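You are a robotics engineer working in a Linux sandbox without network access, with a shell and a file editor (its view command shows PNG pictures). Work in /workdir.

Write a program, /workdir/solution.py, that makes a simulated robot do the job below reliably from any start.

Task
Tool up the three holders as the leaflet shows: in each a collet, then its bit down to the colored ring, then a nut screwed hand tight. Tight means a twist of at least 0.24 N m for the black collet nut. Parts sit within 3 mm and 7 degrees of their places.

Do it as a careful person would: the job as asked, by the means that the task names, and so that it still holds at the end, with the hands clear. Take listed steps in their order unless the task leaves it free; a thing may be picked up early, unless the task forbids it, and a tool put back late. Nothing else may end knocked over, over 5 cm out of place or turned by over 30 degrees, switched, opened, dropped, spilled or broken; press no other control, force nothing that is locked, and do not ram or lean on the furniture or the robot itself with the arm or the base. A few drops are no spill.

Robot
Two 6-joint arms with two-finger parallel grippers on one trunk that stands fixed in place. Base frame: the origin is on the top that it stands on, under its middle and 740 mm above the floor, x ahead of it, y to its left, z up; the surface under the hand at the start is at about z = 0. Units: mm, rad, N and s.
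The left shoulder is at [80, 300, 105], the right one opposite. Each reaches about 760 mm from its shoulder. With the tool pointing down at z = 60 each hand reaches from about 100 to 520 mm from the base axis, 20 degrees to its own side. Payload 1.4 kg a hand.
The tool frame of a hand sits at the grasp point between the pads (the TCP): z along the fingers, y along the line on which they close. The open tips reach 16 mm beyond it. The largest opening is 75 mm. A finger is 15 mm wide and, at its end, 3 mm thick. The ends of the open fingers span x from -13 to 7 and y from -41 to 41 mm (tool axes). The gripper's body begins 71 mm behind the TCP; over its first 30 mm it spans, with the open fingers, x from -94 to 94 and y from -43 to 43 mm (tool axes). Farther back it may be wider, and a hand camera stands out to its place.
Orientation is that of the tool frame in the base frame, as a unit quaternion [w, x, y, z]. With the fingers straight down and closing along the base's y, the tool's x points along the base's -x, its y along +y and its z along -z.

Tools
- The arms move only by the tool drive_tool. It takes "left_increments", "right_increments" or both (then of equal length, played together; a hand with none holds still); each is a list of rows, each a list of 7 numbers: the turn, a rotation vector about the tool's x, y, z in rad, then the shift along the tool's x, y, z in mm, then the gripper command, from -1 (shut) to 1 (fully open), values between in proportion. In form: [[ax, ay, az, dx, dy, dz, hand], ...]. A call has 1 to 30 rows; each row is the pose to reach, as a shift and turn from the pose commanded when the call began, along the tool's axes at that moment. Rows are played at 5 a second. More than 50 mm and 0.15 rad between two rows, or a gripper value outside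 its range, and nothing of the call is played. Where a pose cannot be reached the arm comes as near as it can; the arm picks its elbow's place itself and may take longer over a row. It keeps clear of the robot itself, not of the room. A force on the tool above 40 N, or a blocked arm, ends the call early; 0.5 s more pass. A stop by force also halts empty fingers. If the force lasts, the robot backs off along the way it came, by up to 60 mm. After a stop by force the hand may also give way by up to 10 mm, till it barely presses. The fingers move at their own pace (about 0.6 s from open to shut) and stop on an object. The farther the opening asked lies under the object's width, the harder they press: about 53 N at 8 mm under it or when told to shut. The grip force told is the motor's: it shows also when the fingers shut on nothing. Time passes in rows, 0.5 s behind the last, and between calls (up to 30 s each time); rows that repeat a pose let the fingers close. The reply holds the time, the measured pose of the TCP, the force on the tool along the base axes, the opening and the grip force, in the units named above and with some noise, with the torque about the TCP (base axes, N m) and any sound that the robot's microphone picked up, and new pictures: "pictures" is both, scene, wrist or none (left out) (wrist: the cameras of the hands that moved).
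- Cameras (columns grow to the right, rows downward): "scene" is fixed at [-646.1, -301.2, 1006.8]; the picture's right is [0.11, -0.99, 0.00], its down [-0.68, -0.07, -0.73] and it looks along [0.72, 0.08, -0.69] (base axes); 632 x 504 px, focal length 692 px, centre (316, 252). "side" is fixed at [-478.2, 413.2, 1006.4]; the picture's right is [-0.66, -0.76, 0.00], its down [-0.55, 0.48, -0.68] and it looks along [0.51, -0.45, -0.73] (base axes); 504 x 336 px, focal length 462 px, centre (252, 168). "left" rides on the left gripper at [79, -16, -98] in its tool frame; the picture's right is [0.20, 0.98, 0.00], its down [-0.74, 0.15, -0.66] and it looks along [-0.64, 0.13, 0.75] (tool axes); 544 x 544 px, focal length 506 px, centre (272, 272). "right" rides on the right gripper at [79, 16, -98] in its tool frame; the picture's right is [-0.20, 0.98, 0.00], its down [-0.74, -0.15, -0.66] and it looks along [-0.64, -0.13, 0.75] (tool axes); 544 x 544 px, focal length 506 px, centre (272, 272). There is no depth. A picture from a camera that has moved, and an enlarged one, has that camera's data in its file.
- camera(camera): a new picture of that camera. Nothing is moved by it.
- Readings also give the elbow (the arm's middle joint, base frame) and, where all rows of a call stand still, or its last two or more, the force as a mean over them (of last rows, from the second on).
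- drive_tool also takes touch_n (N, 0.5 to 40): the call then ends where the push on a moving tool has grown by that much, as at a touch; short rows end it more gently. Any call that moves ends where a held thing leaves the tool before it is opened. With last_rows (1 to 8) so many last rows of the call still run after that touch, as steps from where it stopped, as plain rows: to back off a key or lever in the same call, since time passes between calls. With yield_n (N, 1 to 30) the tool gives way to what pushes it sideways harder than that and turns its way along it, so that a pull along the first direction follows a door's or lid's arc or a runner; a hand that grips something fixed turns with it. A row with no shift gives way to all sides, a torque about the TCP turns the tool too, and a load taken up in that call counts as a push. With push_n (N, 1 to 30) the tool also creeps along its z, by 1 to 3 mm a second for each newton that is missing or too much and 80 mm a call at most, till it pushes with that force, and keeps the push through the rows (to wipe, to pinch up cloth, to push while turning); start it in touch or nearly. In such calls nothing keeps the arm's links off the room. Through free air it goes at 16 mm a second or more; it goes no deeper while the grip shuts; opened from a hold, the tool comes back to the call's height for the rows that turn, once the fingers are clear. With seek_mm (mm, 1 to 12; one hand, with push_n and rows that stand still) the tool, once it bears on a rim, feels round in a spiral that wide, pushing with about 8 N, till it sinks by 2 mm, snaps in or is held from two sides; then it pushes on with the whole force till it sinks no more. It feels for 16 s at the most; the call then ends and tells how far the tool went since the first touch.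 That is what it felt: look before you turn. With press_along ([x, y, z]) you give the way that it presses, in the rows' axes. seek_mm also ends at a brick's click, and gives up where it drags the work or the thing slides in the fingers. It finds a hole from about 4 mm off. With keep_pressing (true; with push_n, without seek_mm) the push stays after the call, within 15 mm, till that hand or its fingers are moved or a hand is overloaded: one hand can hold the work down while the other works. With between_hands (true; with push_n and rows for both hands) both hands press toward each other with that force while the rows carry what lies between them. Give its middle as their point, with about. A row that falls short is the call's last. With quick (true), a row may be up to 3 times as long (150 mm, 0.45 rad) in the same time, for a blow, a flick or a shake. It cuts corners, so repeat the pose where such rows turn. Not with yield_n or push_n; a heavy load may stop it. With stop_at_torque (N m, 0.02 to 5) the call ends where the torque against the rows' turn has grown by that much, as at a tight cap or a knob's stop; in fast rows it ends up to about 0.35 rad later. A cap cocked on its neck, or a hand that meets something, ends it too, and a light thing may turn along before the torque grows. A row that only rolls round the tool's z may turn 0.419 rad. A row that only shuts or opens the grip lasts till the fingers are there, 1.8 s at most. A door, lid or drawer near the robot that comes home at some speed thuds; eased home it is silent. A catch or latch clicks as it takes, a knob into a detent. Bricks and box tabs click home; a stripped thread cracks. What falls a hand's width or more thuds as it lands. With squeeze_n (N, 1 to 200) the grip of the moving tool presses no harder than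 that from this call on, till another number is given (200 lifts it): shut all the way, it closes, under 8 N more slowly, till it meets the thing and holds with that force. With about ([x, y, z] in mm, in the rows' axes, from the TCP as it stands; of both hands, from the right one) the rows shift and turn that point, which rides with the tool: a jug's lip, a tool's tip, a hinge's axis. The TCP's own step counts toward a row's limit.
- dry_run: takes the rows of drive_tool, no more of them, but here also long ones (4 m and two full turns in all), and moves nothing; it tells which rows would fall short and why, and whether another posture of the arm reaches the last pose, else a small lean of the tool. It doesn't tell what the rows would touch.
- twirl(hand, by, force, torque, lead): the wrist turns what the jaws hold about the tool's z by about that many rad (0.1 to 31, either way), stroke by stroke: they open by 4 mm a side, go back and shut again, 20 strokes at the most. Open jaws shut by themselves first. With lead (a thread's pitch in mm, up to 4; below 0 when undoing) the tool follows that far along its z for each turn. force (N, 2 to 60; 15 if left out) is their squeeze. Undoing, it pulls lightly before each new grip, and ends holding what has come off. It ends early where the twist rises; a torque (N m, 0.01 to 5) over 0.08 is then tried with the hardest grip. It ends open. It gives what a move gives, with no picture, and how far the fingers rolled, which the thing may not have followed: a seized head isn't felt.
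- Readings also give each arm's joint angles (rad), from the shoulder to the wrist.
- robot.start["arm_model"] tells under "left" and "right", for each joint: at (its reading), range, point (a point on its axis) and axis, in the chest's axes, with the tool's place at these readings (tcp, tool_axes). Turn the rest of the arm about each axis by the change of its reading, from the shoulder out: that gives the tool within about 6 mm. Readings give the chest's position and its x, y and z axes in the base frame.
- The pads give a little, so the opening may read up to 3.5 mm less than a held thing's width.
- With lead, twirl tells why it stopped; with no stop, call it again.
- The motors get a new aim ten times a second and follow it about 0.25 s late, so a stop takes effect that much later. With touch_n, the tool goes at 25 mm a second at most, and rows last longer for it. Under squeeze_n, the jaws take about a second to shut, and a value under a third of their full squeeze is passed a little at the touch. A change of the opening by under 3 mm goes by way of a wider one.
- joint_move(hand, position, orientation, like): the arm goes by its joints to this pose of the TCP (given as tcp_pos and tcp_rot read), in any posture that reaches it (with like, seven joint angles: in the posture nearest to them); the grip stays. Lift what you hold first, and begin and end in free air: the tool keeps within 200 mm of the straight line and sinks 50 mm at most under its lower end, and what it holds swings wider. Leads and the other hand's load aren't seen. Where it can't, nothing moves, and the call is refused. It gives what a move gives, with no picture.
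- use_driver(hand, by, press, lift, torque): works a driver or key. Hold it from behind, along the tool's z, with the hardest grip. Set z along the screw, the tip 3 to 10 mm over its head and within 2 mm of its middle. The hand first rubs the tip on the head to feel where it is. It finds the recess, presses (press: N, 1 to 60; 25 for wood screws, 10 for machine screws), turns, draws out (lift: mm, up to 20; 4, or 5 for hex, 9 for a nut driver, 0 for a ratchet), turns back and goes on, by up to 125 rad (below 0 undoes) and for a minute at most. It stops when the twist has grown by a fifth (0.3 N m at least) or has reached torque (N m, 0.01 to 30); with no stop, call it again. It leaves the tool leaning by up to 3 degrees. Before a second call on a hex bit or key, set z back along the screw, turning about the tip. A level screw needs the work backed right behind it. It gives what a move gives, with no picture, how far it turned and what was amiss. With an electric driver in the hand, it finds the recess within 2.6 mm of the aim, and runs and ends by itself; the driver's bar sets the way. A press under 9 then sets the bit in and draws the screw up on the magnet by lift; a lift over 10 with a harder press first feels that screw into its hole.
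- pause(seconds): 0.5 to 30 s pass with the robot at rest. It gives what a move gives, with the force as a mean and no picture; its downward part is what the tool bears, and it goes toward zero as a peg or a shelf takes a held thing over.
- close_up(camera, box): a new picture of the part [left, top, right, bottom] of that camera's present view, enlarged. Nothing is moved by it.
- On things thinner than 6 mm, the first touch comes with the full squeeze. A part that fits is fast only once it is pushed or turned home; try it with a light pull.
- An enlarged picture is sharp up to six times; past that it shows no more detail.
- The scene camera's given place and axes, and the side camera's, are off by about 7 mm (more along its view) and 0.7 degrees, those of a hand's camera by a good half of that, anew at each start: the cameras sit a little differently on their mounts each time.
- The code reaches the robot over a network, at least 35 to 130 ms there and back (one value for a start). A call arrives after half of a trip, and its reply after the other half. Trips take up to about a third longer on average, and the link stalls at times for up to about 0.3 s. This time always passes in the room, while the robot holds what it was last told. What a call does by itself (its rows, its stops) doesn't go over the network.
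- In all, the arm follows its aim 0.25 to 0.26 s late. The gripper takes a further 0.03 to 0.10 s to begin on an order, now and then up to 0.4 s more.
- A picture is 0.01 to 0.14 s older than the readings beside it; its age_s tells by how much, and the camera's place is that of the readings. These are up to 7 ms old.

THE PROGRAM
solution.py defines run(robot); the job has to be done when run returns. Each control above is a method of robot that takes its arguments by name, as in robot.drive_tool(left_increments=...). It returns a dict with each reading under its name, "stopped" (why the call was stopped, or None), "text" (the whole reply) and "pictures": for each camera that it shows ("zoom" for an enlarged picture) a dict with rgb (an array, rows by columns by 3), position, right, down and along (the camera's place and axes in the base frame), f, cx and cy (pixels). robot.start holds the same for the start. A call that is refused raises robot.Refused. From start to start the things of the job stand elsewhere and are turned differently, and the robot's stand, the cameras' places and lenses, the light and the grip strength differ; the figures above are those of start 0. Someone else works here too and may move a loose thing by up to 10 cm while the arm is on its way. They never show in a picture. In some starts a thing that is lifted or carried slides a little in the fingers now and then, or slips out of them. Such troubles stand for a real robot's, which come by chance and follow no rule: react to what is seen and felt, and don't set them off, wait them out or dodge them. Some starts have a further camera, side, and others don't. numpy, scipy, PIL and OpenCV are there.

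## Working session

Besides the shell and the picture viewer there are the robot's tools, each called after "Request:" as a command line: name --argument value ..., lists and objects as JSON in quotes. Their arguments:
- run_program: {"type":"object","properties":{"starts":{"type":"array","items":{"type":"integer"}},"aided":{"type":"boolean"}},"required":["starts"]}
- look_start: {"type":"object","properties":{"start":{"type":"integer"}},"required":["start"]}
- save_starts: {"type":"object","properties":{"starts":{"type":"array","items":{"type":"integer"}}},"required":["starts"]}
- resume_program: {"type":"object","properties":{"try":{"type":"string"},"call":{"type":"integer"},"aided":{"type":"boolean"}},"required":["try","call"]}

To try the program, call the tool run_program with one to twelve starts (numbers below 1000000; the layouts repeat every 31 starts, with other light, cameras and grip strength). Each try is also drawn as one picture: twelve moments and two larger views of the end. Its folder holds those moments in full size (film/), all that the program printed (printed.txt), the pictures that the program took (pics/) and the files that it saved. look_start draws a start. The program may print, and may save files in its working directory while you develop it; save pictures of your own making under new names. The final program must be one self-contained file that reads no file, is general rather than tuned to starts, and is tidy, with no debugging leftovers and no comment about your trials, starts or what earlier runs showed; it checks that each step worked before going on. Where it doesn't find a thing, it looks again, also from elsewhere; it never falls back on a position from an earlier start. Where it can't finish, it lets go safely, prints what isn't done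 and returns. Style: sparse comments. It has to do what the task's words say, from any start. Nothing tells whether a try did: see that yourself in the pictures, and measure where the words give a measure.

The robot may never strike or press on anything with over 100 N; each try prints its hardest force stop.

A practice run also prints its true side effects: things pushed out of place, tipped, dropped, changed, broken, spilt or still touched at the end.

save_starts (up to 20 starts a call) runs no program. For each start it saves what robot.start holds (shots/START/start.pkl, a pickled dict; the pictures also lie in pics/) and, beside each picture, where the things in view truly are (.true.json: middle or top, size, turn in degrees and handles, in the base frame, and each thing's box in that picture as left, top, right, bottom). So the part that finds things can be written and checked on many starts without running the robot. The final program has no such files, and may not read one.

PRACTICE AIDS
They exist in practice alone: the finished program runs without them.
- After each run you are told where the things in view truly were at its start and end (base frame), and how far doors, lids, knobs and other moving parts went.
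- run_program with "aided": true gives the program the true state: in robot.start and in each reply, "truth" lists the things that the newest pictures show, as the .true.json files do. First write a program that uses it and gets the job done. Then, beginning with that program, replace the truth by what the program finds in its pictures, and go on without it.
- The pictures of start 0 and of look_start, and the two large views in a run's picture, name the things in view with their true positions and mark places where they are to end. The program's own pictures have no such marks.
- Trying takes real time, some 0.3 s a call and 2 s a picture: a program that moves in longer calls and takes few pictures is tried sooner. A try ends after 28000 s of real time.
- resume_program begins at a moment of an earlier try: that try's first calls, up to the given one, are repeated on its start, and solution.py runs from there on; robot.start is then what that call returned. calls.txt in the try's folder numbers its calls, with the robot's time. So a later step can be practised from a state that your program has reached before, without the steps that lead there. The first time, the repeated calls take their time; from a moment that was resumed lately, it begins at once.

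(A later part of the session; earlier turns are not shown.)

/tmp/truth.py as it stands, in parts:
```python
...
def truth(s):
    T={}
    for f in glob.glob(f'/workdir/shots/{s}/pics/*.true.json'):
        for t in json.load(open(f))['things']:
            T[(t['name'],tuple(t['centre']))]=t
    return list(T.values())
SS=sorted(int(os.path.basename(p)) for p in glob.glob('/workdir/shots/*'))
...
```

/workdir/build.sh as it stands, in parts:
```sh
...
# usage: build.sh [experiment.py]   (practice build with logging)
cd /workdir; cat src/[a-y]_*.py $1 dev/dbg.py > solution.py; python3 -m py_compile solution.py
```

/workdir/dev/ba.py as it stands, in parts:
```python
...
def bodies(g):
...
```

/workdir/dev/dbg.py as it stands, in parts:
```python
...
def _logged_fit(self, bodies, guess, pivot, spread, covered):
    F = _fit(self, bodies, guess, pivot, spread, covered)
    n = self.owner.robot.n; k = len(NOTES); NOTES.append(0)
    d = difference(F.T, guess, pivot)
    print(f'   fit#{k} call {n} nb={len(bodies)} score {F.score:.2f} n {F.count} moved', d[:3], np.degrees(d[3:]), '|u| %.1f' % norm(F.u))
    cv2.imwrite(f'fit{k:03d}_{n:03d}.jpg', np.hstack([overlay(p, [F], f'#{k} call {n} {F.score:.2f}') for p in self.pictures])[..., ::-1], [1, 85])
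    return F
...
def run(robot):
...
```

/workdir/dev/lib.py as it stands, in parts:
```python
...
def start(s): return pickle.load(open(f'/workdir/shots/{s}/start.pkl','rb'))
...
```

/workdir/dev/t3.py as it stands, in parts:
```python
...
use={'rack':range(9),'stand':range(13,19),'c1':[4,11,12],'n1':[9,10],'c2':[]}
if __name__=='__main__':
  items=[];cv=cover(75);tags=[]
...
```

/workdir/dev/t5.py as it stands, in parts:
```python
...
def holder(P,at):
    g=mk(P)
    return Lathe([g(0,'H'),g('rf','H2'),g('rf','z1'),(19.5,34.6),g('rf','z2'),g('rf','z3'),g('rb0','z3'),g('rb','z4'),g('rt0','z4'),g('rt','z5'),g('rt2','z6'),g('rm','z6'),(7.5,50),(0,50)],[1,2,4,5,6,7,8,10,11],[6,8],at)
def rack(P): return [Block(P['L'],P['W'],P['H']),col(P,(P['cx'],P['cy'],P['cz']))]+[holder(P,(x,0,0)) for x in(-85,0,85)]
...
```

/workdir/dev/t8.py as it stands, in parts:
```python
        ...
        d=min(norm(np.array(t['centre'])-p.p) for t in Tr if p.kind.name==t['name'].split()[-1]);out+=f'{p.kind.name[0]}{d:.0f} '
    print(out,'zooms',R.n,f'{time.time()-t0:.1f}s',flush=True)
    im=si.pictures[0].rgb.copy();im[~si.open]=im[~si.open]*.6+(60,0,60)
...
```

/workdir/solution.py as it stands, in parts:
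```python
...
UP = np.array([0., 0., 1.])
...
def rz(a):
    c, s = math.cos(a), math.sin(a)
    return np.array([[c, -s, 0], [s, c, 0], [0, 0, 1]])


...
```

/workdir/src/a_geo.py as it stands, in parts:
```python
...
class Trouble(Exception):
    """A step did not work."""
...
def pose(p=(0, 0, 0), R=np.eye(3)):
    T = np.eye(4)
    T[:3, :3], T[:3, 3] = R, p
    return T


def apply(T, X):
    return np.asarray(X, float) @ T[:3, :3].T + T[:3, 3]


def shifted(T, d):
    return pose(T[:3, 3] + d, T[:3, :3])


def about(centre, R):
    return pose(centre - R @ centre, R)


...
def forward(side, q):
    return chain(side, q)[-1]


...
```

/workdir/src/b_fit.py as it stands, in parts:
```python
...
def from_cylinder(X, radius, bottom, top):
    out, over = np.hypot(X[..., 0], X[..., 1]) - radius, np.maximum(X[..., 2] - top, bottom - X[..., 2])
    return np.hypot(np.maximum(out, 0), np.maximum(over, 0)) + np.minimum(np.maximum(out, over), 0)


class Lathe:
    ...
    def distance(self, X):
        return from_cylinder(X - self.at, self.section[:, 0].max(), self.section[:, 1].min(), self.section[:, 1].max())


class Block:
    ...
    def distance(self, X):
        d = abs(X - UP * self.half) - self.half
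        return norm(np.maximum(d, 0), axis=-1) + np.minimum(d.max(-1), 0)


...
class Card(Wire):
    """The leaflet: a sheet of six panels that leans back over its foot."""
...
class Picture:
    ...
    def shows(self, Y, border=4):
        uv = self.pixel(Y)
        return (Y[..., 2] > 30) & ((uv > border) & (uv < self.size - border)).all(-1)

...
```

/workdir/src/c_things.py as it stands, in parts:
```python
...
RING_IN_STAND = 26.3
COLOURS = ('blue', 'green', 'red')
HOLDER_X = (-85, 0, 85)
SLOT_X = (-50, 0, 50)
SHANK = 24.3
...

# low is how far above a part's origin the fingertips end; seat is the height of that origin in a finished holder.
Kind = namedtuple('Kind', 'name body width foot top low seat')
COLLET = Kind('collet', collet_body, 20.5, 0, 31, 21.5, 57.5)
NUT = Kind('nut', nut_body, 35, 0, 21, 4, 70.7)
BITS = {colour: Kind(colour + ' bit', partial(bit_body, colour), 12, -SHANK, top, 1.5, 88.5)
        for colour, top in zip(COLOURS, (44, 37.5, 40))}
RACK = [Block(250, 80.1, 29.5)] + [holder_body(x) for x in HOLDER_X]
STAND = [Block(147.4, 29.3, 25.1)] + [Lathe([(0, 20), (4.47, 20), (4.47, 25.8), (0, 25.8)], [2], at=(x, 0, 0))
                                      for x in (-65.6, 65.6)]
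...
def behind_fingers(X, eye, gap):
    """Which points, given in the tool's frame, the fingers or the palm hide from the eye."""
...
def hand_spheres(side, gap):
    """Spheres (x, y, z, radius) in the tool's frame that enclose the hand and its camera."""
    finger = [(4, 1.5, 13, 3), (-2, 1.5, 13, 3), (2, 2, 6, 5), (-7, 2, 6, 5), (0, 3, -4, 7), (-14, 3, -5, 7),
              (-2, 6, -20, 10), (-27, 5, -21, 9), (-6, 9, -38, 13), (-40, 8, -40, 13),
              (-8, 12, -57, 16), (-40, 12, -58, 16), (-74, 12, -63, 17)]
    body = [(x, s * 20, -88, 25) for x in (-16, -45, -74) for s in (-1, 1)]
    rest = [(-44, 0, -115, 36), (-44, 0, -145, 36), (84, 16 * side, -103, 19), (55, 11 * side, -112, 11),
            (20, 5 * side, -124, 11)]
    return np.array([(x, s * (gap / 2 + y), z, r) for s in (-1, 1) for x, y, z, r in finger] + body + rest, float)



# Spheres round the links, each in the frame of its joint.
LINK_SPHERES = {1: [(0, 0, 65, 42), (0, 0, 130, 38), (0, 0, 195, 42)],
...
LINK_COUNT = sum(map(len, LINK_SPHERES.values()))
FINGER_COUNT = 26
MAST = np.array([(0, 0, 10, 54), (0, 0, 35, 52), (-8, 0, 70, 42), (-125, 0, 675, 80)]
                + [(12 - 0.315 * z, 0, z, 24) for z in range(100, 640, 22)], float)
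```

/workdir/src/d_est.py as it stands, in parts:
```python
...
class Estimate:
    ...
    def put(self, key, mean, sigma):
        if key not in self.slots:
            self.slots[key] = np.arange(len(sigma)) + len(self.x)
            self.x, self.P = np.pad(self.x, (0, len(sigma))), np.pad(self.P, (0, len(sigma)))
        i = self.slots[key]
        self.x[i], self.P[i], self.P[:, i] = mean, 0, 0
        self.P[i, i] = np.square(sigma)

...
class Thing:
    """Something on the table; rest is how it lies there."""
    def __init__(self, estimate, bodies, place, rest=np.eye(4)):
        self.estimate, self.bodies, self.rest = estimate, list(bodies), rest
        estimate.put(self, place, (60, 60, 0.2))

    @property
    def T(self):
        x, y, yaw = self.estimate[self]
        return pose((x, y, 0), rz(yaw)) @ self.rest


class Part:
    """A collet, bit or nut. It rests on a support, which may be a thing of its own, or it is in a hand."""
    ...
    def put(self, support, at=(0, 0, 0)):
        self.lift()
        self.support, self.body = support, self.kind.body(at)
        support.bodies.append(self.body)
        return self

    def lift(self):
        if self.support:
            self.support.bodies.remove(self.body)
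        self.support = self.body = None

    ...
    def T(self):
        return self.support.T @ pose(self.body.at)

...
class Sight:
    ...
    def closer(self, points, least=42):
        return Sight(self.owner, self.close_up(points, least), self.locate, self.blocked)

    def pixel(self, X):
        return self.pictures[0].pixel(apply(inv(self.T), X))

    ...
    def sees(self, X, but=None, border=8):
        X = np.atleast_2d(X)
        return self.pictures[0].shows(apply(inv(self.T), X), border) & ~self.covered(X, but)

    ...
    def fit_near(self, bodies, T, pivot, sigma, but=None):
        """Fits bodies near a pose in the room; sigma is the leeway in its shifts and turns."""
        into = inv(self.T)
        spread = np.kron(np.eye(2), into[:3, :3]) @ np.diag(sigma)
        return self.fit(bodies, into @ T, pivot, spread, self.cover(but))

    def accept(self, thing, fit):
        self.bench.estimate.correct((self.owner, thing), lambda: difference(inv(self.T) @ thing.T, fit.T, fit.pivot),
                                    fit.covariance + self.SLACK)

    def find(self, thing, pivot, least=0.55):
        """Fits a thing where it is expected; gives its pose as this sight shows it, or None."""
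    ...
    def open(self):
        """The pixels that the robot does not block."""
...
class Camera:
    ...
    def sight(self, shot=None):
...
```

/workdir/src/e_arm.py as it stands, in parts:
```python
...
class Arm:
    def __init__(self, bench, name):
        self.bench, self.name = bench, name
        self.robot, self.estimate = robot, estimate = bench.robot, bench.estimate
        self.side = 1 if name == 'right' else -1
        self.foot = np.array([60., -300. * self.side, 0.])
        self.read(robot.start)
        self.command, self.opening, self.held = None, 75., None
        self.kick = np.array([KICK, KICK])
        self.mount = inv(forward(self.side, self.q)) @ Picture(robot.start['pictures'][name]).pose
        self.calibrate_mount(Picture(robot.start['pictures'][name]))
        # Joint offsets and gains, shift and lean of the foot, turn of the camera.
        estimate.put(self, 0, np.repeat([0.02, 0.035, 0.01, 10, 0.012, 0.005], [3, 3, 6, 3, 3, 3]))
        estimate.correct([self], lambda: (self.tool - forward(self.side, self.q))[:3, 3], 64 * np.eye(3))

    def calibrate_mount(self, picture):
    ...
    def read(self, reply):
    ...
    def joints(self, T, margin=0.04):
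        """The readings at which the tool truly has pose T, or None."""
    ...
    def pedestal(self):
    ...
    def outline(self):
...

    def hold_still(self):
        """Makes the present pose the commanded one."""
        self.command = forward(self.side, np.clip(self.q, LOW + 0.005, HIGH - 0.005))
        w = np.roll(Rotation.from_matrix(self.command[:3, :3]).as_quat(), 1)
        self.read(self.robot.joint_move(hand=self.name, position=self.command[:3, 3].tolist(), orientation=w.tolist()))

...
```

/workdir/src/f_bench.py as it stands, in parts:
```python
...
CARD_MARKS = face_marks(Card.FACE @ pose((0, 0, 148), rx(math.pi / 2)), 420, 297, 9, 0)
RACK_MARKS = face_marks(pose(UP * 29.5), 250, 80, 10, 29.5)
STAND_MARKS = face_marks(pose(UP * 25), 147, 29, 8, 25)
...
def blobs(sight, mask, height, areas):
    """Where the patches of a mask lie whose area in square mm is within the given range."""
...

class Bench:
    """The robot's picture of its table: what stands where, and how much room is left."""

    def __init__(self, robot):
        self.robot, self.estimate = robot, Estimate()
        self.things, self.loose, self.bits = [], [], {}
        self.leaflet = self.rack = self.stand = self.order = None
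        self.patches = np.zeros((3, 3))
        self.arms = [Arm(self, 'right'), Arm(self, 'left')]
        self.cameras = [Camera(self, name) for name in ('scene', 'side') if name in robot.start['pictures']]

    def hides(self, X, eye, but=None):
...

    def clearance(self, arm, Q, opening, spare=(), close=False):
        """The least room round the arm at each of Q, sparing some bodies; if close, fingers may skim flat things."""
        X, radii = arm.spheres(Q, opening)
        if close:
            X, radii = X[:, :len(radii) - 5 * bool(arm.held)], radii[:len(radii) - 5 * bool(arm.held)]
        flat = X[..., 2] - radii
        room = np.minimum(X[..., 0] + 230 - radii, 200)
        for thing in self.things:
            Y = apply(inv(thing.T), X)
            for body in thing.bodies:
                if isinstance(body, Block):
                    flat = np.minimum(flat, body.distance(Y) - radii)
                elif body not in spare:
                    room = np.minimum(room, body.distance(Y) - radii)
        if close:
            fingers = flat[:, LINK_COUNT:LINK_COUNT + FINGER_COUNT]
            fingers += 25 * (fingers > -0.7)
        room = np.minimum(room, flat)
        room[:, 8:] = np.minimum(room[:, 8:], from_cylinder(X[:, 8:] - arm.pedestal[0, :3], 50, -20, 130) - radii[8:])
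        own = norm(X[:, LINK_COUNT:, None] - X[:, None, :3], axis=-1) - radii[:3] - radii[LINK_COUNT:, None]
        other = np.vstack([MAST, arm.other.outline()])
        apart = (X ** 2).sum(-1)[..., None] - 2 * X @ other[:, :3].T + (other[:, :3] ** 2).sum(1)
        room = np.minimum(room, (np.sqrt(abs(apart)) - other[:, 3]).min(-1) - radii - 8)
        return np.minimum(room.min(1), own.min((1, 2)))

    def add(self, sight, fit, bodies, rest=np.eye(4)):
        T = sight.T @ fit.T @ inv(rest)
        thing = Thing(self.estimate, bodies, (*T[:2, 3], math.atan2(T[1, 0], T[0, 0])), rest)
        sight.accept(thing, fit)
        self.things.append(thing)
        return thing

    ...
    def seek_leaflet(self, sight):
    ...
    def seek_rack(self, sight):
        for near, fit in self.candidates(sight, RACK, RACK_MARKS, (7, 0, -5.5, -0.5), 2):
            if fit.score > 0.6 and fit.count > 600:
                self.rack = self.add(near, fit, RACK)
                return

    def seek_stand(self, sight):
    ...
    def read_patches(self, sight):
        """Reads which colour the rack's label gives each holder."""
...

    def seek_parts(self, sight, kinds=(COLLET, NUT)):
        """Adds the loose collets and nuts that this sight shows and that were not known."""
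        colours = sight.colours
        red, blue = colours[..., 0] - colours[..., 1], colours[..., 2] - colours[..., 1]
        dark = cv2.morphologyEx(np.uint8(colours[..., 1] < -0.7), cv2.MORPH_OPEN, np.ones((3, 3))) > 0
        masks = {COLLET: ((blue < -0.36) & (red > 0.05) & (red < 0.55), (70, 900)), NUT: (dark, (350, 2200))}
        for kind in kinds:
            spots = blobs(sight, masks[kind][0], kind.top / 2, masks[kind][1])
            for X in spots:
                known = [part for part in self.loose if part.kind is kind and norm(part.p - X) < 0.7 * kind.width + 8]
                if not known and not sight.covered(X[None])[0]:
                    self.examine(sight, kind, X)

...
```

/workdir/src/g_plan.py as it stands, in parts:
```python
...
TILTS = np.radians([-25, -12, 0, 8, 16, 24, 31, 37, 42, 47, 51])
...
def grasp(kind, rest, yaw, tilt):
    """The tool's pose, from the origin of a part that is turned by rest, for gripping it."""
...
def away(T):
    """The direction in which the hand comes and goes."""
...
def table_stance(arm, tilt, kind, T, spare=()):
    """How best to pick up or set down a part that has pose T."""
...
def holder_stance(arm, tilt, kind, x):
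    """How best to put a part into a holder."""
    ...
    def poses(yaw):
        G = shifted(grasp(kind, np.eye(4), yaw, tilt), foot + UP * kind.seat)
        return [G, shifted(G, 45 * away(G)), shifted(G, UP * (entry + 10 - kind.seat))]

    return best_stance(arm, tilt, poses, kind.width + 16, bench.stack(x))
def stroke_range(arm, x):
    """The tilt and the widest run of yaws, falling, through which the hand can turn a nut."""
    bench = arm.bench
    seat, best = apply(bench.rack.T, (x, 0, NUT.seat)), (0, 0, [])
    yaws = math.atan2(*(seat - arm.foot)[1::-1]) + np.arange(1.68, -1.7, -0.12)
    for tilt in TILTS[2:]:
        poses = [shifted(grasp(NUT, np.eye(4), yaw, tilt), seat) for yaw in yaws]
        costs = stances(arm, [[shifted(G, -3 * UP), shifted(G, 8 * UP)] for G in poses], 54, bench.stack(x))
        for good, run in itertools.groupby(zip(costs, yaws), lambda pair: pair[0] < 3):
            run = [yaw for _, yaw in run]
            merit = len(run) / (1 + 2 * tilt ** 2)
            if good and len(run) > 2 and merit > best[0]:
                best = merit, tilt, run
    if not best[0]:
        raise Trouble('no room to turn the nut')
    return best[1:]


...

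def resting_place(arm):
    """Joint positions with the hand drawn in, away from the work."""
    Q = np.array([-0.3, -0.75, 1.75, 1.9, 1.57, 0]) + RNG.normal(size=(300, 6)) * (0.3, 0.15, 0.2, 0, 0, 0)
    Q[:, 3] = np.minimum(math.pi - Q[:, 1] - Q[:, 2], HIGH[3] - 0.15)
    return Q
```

```bash
cd /workdir && python3 - <<'E'
import re
def sub(f,a,b,n=1):
    s=open(f).read(); assert a in s,(f,a); open(f,'w').write(s.replace(a,b,n))
# ---- things
sub('src/c_things.py','''# low is how far above a part's origin the fingertips end; seat is the height of that origin in a finished holder.
Kind = namedtuple('Kind', 'name body width foot top low seat')
COLLET = Kind('collet', collet_body, 20.5, 0, 31, 21.5, 57.5)
NUT = Kind('nut', nut_body, 35, 0, 21, 4, 70.7)
BITS = {colour: Kind(colour + ' bit', partial(bit_body, colour), 12, -SHANK, top, 1.5, 88.5)
''','''# Heights from a part's origin: its foot and top, where the fingertips end, and the edge that has to find its hole.
# seat is the height of that origin once the part lies in a holder, and play is how well it has to be aimed.
Kind = namedtuple('Kind', 'name body width foot top low lead seat play')
COLLET = Kind('collet', collet_body, 20.5, 0, 31, 21.5, 0, 57.5, 1.0)
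NUT = Kind('nut', nut_body, 35, 0, 21, 4, 18, 77, 0.7)
NUT_TIGHT, PITCH = 70.7, 1.5
BITS = {colour: Kind(colour + ' bit', partial(bit_body, colour), 12, -SHANK, top, 1.5, -SHANK, 88.5, 0.5)
''')
sub('src/c_things.py',"+ body + rest, float)\n\n\n\n","+ body + rest, float)\n\n\n")
# ---- estimate
sub('src/d_est.py','''        self.estimate, self.bodies, self.rest = estimate, list(bodies), rest
''','''        self.estimate, self.bodies, self.rest = estimate, list(bodies), rest
        self.seen_by = set()
''')
sub('src/d_est.py','''    def accept(self, thing, fit):
''','''    def accept(self, thing, fit):
        thing.seen_by.add(self.owner)
''')
# ---- arm
sub('src/e_arm.py','''        self.command, self.opening, self.held = None, 75., None
''','''        self.command, self.opening, self.held, self.at_work = None, 75., None, False
''')
sub('src/e_arm.py','''        self.mount = inv(forward(self.side, self.q)) @ Picture(robot.start['pictures'][name]).pose
        self.calibrate_mount(Picture(robot.start['pictures'][name]))
''','''        self.lens = Picture(robot.start['pictures'][name])
        self.mount = inv(forward(self.side, self.q)) @ self.lens.pose
        self.calibrate_mount(self.lens)
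''')
sub('src/e_arm.py','''    def hold_still(self):''','''    def inspect(self, sight):
        """Finds how the held part sits between the fingers."""
        part, eye = self.held, self.eye
        into = np.kron(np.eye(2), eye[:3, :3].T)

        def covered(Y):
            return behind_fingers(apply(eye, Y), eye[:3, 3], self.gap) | self.bench.hides(apply(sight.T, Y), sight.T[:3, 3])

        fits = []
        for slip in (1, 3.5):
            spread = into @ np.diag([1.5 * slip, 0.6, 1.5 * slip, 0.015, 0.035 * slip, 0.015])
            fits.append(sight.fit([part.shape], inv(eye) @ part.in_hand, UP * (part.kind.low + 5), spread, covered))
            if fits[-1].score > 0.75:
                break
        fit = max(fits, key=lambda fit: fit.score)
        if fit.score < 0.45:
            raise Trouble(f'the {part.kind.name} does not show between the fingers')
        part.in_hand = eye @ fit.T

    def hold_still(self):''')
# ---- bench
sub('src/f_bench.py','''class Bench:''','''CELLS = np.array([(x, y, 12) for x in range(-105, 900, 30) for y in range(-900, 520, 30)
                  if math.hypot(x - 60, abs(y) - 300) < 780], float)


class Bench:''')
sub('src/f_bench.py','''        self.patches = np.zeros((3, 3))
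''','''        self.patches, self.depth = np.zeros((3, 3)), math.inf
        self.fitted = {x: [] for x in HOLDER_X}
        self.unseen, self.bare = np.ones(len(CELLS)), np.zeros(len(CELLS), bool)
''')
s=open('src/f_bench.py').read()
a=s.index("    def clearance("); b=s.index("    def add(")
s=s[:a]+'''    def stack(self, x):
        """The bodies of a holder and of what is in it."""
        return [RACK[1 + HOLDER_X.index(x)]] + [part.body for part in self.fitted[x]]

    def top(self, x):
        return max(body.at[2] + body.section[:, 1].max() for body in self.stack(x))

    def clearance(self, arm, Q, opening, spare=(), floor=0, close=False):
        """The least room round the arm at each of Q, sparing some bodies.

        For close work the load and the other arm do not count, and the fingers may skim flat things."""
        X, radii = arm.spheres(Q, opening)
        if close and arm.held:
            X, radii = X[:, :-5], radii[:-5]
        flat, room = X[..., 2] - floor - radii, X[..., 0] + 230 - radii
        if self.rack:
            room = np.minimum(room, self.depth - apply(inv(self.rack.T), X)[..., 1] - radii)
        for thing in self.things:
            Y, blur = apply(inv(thing.T), X), 0 if arm in thing.seen_by or close else 10
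            for body in thing.bodies:
                if isinstance(body, Block):
                    flat = np.minimum(flat, body.distance(Y) - radii - blur)
                elif body not in spare:
                    room = np.minimum(room, body.distance(Y) - radii - blur)
        if close:
            fingers = flat[:, LINK_COUNT:LINK_COUNT + FINGER_COUNT]
            fingers += 25 * (fingers > -1.5)
        room = np.minimum(room, flat)
        room[:, 8:] = np.minimum(room[:, 8:], from_cylinder(X[:, 8:] - arm.pedestal[0, :3], 50, -20, 130) - radii[8:])
        own = norm(X[:, LINK_COUNT:, None] - X[:, None, :3], axis=-1) - radii[:3] - radii[LINK_COUNT:, None]
        other = np.vstack([MAST, arm.other.pedestal if close else arm.other.outline()])
        return np.minimum(np.minimum(room, gaps(X, other) - radii - 8).min(1), own.min((1, 2)))

'''+s[b:]
s=s.replace('''CELLS = np.array''','''def gaps(X, spheres):
    """How far each point is from the nearest of the spheres."""
    squares = (X ** 2).sum(-1)[..., None] - 2 * X @ spheres[:, :3].T + (spheres[:, :3] ** 2).sum(1)
    return (np.sqrt(abs(squares)) - spheres[:, 3]).min(-1)


CELLS = np.array''')
s=s.replace('''            if fit.score > 0.6 and fit.count > 600:
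                self.rack = self.add(near, fit, RACK)
                return
''','''            if fit.score > 0.52 and fit.count > 600:
                self.rack = self.add(near, fit, RACK)
                if apply(inv(self.rack.T), self.arms[0].foot)[1] > 0:
                    self.estimate.x[self.estimate.slots[self.rack][2]] += math.pi
                # What lies behind the leaflet is not known, so the arms go no farther back than they are.
                spheres = np.vstack([arm.outline() for arm in self.arms])
                self.depth = max(425, (apply(inv(self.rack.T), spheres[:, :3])[:, 1] + spheres[:, 3]).max() + 25)
                return
''')
a=s.index("    def seek_parts(")
s=s[:a]+'''    def count(self, kind):
        parts = self.loose + [arm.held for arm in self.arms if arm.held] + sum(self.fitted.values(), [])
        return sum(part.kind is kind for part in parts)

    def forget(self, part):
        """Gives up a part's place; it is then sought round there first."""
        self.unseen = np.maximum(self.unseen, 0.1 + 3 * np.exp(-(norm(CELLS - part.p, axis=1) / 130) ** 2))
        self.take(part)

    def take(self, part):
        if part in self.loose:
            self.loose.remove(part)
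            self.things.remove(part.support)
        part.lift()

    def seek_parts(self, sight):
        """Adds the loose collets and nuts that this sight shows and that were not known."""
        colours = sight.colours
        red, blue = colours[..., 0] - colours[..., 1], colours[..., 2] - colours[..., 1]
        dark = cv2.morphologyEx(np.uint8(colours[..., 1] < -0.7), cv2.MORPH_OPEN, np.ones((3, 3))) > 0
        for kind, mask, areas in ((COLLET, (blue < -0.36) & (red > 0.05) & (red < 0.55), (70, 900)),
                                  (NUT, dark, (350, 2200))):
            spots = blobs(sight, mask, kind.top / 2, areas)
            for X in spots:
                known = [part for part in self.loose if part.kind is kind and norm(part.p - X) < 0.7 * kind.width + 8]
                if not known and not sight.covered(X[None])[0] and (sight.owner in self.arms or self.count(kind) < 3):
                    self.examine(sight, kind, X)

    def examine(self, sight, kind, X):
        small = sight.pictures[0].f * kind.width / norm(X - sight.T[:3, 3]) < 32
        if small and self.count(kind) >= 3:
            return
        near = sight.closer([X]) if small else sight
        part = Part(kind)
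        fit = near.fit_near([part.shape], pose(X - part.middle), part.middle, (4, 4, 4, 0.015, 0.015, 0.001))
        if fit.score > 0.6 and fit.count > 70 or fit.score > 0.48 and fit.count > 140:
            X = apply(near.T @ fit.T, part.middle)
            twins = [other for other in self.loose if other.kind is kind and norm(other.p - X) < 140]
            for other in sorted(twins, key=lambda other: norm(other.p - X)):
                if norm(other.p - X) < kind.width or self.count(kind) >= 3 and sight.owner not in other.support.seen_by:
                    self.take(other)
            self.loose.append(part.put(self.add(near, fit, [])))

    def seek(self, sight):
        """Takes in all that a sight shows."""
        if not self.leaflet:
            self.seek_leaflet(sight)
        if not self.rack:
            self.seek_rack(sight)
        if not self.stand:
            self.seek_stand(sight)
        if self.rack and not self.order and sight.owner in self.rack.seen_by:
            self.read_patches(sight)
        self.seek_parts(sight)
        seen = sight.sees(CELLS)
        detail = sight.pictures[0].f / norm(CELLS[seen] - sight.T[:3, 3], axis=1)
        self.unseen[seen] *= 1 - np.minimum(0.6 * detail, 0.85)
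        u, v = sight.pixel(CELLS[seen] * (1, 1, 0)).astype(int).clip(0, sight.pictures[0].size - 1).T
        self.bare[seen] = abs(sight.colours[v, u, 2] - sight.colours[v, u, 0]) < 0.2

    def review(self, sight):
        """Refits the known things that a sight shows well, the big ones first, and then seeks the others."""
        for thing, marks in ((self.rack, RACK_MARKS), (self.stand, STAND_MARKS), (self.leaflet, CARD_MARKS)):
            if thing and sight.sees(apply(thing.T, marks[:50]), thing).mean() > 0.4:
                sight.find(thing, marks[:50].mean(0), 0.5)
        for part in list(self.loose):
            if sight.owner in self.arms and norm(part.p - sight.T[:3, 3]) < 450 and sight.sees(part.p, part.support, 25)[0]:
                sight.find(part.support, part.middle)
        self.seek(sight)
'''
open('src/f_bench.py','w').write(s)
s=open('src/g_plan.py').read()
a=s.index("def resting_place")
s=s[:a]+'''def resting_place(arm):
    """Joint positions with the hand drawn in, away from the work."""
    Q = np.array([(heading, -0.6, 2.05, 1.4, 1.57, 0) for heading in (-0.6, -0.9, -0.3, 0, -1.2)])
    return Q[np.minimum(arm.bench.clearance(arm, Q, arm.opening), 40).argmax()]
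'''
s=s.replace('''        return [G, shifted(G, 45 * away(G)), shifted(G, UP * (entry + 10 - kind.seat))]
''','''        turned = [about(foot, rz(-0.5)) @ G] if kind is NUT else []
        return [G, shifted(G, 45 * away(G)), shifted(G, UP * (entry + 10 - kind.seat))] + turned
''').replace("(x, 0, NUT.seat)), (0, 0, [])","(x, 0, NUT_TIGHT)), (0, 0, [])")
open('src/g_plan.py','w').write(s)
sub('dev/dbg.py','self.owner.robot.n','self.bench.robot.n')
E
cat > dev/t9.py <<'E'
# offline planning check on true places
from lib import *
from truth import *
class Fake:
    def __init__(s,S): s.start=S
def true_bench(s,cls=Bench):
    Tr=truth(s);B=cls(Fake(start(s)));E=B.estimate
    def thing(bodies,x,y,yaw):
        t=Thing(E,bodies,(x,y,yaw));B.things.append(t);t.seen_by=set(B.arms);return t
    L=[t for t in Tr if 'leaflet' in t['name']][0];B.leaflet=thing([Card()],*L['centre'][:2],math.radians(L['yaw']))
    b=[t for t in Tr if 'drill' in t['name']][0];yaw=math.radians(b['yaw']);c=np.array(b['centre'],float)
    B.stand=thing(STAND,*c[:2],yaw);B.rack=thing(RACK,*(c+rz(yaw)@(270,-50,0))[:2],yaw)
    for col,x in zip(('red','blue','green'),SLOT_X): B.bits[col]=Part(BITS[col]).put(B.stand,(x,0,RING_IN_STAND))
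    for t in Tr:
        k={'spring collet':COLLET,'black collet nut':NUT}.get(t['name'])
        if k: B.loose.append(Part(k).put(thing([],*t['centre'][:2],0)))
    sp=np.vstack([a.outline() for a in B.arms]);B.depth=max(425,(apply(inv(B.rack.T),sp[:,:3])[:,1]+sp[:,3]).max()+25)
    B.order=COLOURS
    return B
def fs(s): return 'none' if s.cost==math.inf else f'{s.arm.name[0]} t{math.degrees(s.tilt):.0f} y{math.degrees(s.yaw):.0f} c{s.cost:.1f}'
if __name__=='__main__':
  for s in list(map(int,sys.argv[1:])) or [s for s in SS if s<31 and s!=5]+[33,35]:
    t0=time.time();B=true_bench(s);print('==',s,'depth',round(B.depth),'start room',[B.clearance(a,a.q,75).round() for a in B.arms],'park',[(resting_place(a)[0],B.clearance(a,resting_place(a),75).round()) for a in B.arms])
    for stage in range(3):
        out=''
        for x,col in zip(HOLDER_X,COLOURS):
            kind=[COLLET,BITS[col],NUT][stage]
            part=B.bits[col] if stage==1 else min([p for p in B.loose if p.kind is kind],key=lambda p:norm(p.p-B.rack.T[:3,3]))
            P=[table_stance(a,t,kind,part.T,[part.body]) for a in B.arms for t in TILTS];H=[holder_stance(a,t,kind,x) for a in B.arms for t in TILTS]
            p,h=min(zip(P,H),key=lambda ph:ph[0].cost+ph[1].cost)
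            if p.cost+h.cost==math.inf: out+=f' | RELAY {part.p[:2].round()} {fs(min(P,key=lambda s:s.cost))} -> {fs(min(H,key=lambda s:s.cost))}'
            else: out+=f' | {"HARD " if p.cost+h.cost>3 else ""}{fs(p)} -> y{math.degrees(h.yaw):.0f} c{h.cost:.1f}'
            B.take(part)
            if stage==2:
                try: t,run=stroke_range(h.arm if h.cost<1e9 else B.arms[0],x);out+=f' [t{math.degrees(t):.0f} {math.degrees(run[0]-run[-1]):.0f}]'
                except Trouble: out+=' [NOSTROKE]'
            B.fitted[x].append(part.put(B.rack,(x,0,kind.seat)))
        print(out)
    print(f'{time.time()-t0:.1f}s',flush=True)
E
cd dev && timeout 550 python3 t9.py 0 1 8 12 16
```

```text
== 0 depth 438 start room [array([86.]), array([5.])] park [(np.float64(0.0), array([28.])), (np.float64(-0.6), array([28.]))]
 | r t8 y60 c0.0 -> y60 c0.0 | r t31 y144 c0.8 -> y48 c0.2 | r t8 y60 c0.0 -> y24 c0.0
 | r t8 y-180 c0.1 -> y60 c0.0 | r t8 y-180 c0.4 -> y48 c0.0 | r t16 y-180 c0.3 -> y24 c0.0
 | r t8 y-12 c0.5 -> y60 c0.0 [t0 193] | r t8 y-12 c0.0 -> y48 c0.0 [t8 193] | r t16 y-12 c0.0 -> y24 c0.0 [t0 193]
2.5s
== 1 depth 425 start room [array([33.]), array([15.])] park [(np.float64(0.0), array([28.])), (np.float64(0.0), array([28.]))]
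 | r t8 y24 c0.0 -> y24 c0.0 | r t16 y48 c0.0 -> y12 c0.0 | r t16 y72 c0.0 -> y0 c0.0
 | r t8 y-180 c0.2 -> y24 c0.0 | r t8 y0 c0.5 -> y12 c0.0 | r t16 y-180 c0.4 -> y0 c0.0
 | r t8 y-60 c0.1 -> y24 c0.0 [t0 193] | r t37 y-24 c0.3 -> y-12 c0.4 [t8 193] | r t16 y-36 c0.0 -> y0 c0.0 [t8 193]
2.0s
== 8 depth 436 start room [array([67.]), array([14.])] park [(np.float64(0.0), array([28.])), (np.float64(0.0), array([28.]))]
 | r t31 y-12 c0.3 -> y24 c0.2 | r t24 y60 c0.1 -> y12 c0.1 | r t31 y72 c0.2 -> y12 c0.2
 | r t8 y-180 c0.2 -> y24 c0.0 | r t16 y-180 c0.8 -> y12 c0.0 | r t16 y-180 c0.4 -> y12 c0.0
 | r t16 y24 c0.0 -> y24 c0.0 [t0 193] | r t37 y-36 c0.6 -> y48 c0.4 [t8 193] | RELAY [ 762. -541.] none -> r t24 y12 c0.1 [t16 138]
1.8s
== 12 depth 427 start room [array([102.]), array([25.])] park [(np.float64(0.0), array([28.])), (np.float64(0.0), array([28.]))]
 | r t24 y84 c0.4 -> y48 c0.1 | r t47 y36 c0.9 -> y36 c0.5 | l t42 y-132 c1.2 -> y-24 c0.8
 | r t24 y12 c0.3 -> y48 c0.1 | r t37 y0 c1.2 -> y36 c0.3 | r t51 y0 c1.7 -> y48 c0.6
 | r t31 y24 c0.2 -> y48 c0.2 [t24 124] | r t37 y36 c0.3 -> y36 c0.4 [t42 110] | RELAY [ 758. -110.] none -> l t42 y-24 c1.4 [t42 14]
1.8s
== 16 depth 425 start room [array([102.]), array([41.])] park [(np.float64(0.0), array([28.])), (np.float64(0.0), array([28.]))]
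 | r t31 y60 c0.2 -> y48 c0.2 | r t37 y72 c0.3 -> y36 c0.3 | r t47 y48 c0.5 -> y36 c0.6
 | r t24 y12 c0.3 -> y48 c0.1 | r t37 y0 c1.2 -> y36 c0.3 | r t51 y0 c1.7 -> y48 c0.6
 | l t24 y-84 c0.8 -> y-36 c0.5 [t8 151] | r t37 y24 c0.3 -> y36 c0.4 [t42 110] | RELAY [679. -13.] none -> l t42 y-24 c1.4 [t42 14]
1.8s
```

```bash
cd /workdir/dev && cat > t10.py <<'E'
from t9 import *
for s in (12,16):
    B=true_bench(s)
    for x,col in zip(HOLDER_X,COLOURS):
        for k in (COLLET,BITS[col],NUT): B.fitted[x].append(Part(k).put(B.rack,(x,0,k.seat)))
    x=85;seat=apply(B.rack.T,(x,0,72))
    for arm in B.arms:
        yaws=math.atan2(*(seat-arm.foot)[1::-1])+np.arange(1.68,-1.7,-.12);print(arm.name,np.degrees(yaws).round().astype(int))
        for tilt in np.radians([31,37,42,47,51,56,62]):
            out=''
            for y in yaws:
                G=shifted(grasp(NUT,np.eye(4),y,tilt),seat);q=arm.joints(shifted(G,8*UP),.08)
                out+='   .' if q is None else f'{B.clearance(arm,q,54,B.stack(x),close=True)[0]:4.0f}'
            print(round(math.degrees(tilt)),out)
E
python3 t10.py
```

```text
right [129 122 115 109 102  95  88  81  74  67  60  54  47  40  33  26  19  12   5  -1  -8 -15 -22 -29 -36 -43 -50 -56 -63]
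31    .   .   .   .   .   .   .   .   .   .   .   .   .   .   .   .   .   .   .   .   .   .   .   .   .   .   .   .   .
37    .   .   .   .   .   .   .   .   .   .   .   .   .   .   .   .   .   .   .   .   .   .   .   .   .   .   .   .   .
42    .   .   .   .   .   .   .   .   .   .   .   .   .  17  19  22   .   .   .   .   .   .   .   .   .   .   .   .   .
47    .   .   .   .   .   .   .   .   .   .  18  14  12  11  13  16  10  -1  -4   .   .   .   .   .   .   .   .   .   .
51    .   .   .   .   .   .   .   .   .  23  17  12   9   7   8  11   8  -5  -9  -1   .   .   .   .   .   .   .   .   .
56    .   .   .   .   .   .   .   .  24  22  16  10   5   2   2   6   4  -7  -9  -4   8   .   .   .   .   .   .   .   .
62    .   .   .   .   .   .   .  27  23  20  16   9   2  -3  -4  -1   2  -9 -13  -6   2   2   .   .   .   .   .   .   .
left [  70   63   56   49   42   36   29   22   15    8    1   -6  -13  -19  -26  -33  -40  -47  -54  -61  -68  -74  -81  -88  -95 -102 -109 -116 -123]
31    .   .   .   .   .   .   .   .   .   .   .   .   .   .   .   .   .   .   .   .   .   .   .   .   .   .   .   .   .
37    .   .   .   .   .   .   .   .   .   .  14   9  12  23  28  24  22  19  11   .   .   .   .   .   .   .   .   .   .
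42    .   .   .   .   .   .   .   .  30  20  11   6   9  18  22  19  17  16  18  11  -2   .   .   .   .   .   .   .   .
47    .   .   .   .   .   .   .  19  23  14   2  -4  -0  11  16  13  11  12  15  14  11 -10   .   .   .   .   .   .   .
51    .   .   .   .   .   .   .  14  17  11  -2  -9  -4   8  11   8   7   9  12   9   5   2   .   .   .   .   .   .   .
56    .   .   .   .   .   .   4   9  10   7  -5  -9  -6   4   5   2   2   5   8   2  -1  -3 -15   .   .   .   .   .   .
62    .   .   .   .   .  -4  -2   3   2   2  -6 -13  -9   2  -1  -4  -3   2   1  -4  -7  -9 -10 -38   .   .   .   .   .
right [129 122 115 109 102  95  88  81  74  67  60  54  47  40  33  26  19  12   5  -1  -8 -15 -22 -29 -36 -43 -50 -56 -63]
31    .   .   .   .   .   .   .   .   .   .   .   .   .   .   .   .   .   .   .   .   .   .   .   .   .   .   .   .   .
37    .   .   .   .   .   .   .   .   .   .   .   .   .   .   .   .   .   .   .   .   .   .   .   .   .   .   .   .   .
42    .   .   .   .   .   .   .   .   .   .   .   .   .  17  19  22   .   .   .   .   .   .   .   .   .   .   .   .   .
47    .   .   .   .   .   .   .   .   .   .  18  14  12  11  13  16  10  -1  -4   .   .   .   .   .   .   .   .   .   .
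51    .   .   .   .   .   .   .   .   .  23  17  12   9   7   8  11   8  -5  -9  -1   .   .   .   .   .   .   .   .   .
56    .   .   .   .   .   .   .   .  24  22  16  10   5   2   2   6   4  -7  -9  -4   8   .   .   .   .   .   .   .   .
62    .   .   .   .   .   .   .  27  23  20  16   9   2  -3  -4  -1   2  -9 -13  -6   2   2   .   .   .   .   .   .   .
left [  70   63   56   49   42   36   29   22   15    8    1   -6  -13  -19  -26  -33  -40  -47  -54  -61  -68  -74  -81  -88  -95 -102 -109 -116 -123]
31    .   .   .   .   .   .   .   .   .   .   .   .   .   .   .   .   .   .   .   .   .   .   .   .   .   .   .   .   .
37    .   .   .   .   .   .   .   .   .   .  14   9  12  23  28  24  22  21  21   .   .   .   .   .   .   .   .   .   .
42    .   .   .   .   .   .   .   .  30  20  11   6   9  18  22  19  17  16  18  21  24   .   .   .   .   .   .   .   .
47    .   .   .   .   .   .   .  19  23  14   2  -4  -0  11  16  13  11  12  15  19  24  26   .   .   .   .   .   .   .
51    .   .   .   .   .   .   .  14  17  11  -2  -9  -4   8  11   8   7   9  12  17  23  25   .   .   .   .   .   .   .
56    .   .   .   .   .   .   4   9  10   7  -5  -9  -6   4   5   2   2   5  10  17  22  24  27   .   .   .   .   .   .
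62    .   .   .   .   .  -4  -2   3   2   2  -6 -13  -9   2  -1  -4  -3   2   9  17  20  23  27  31   .   .   .   .   .
```

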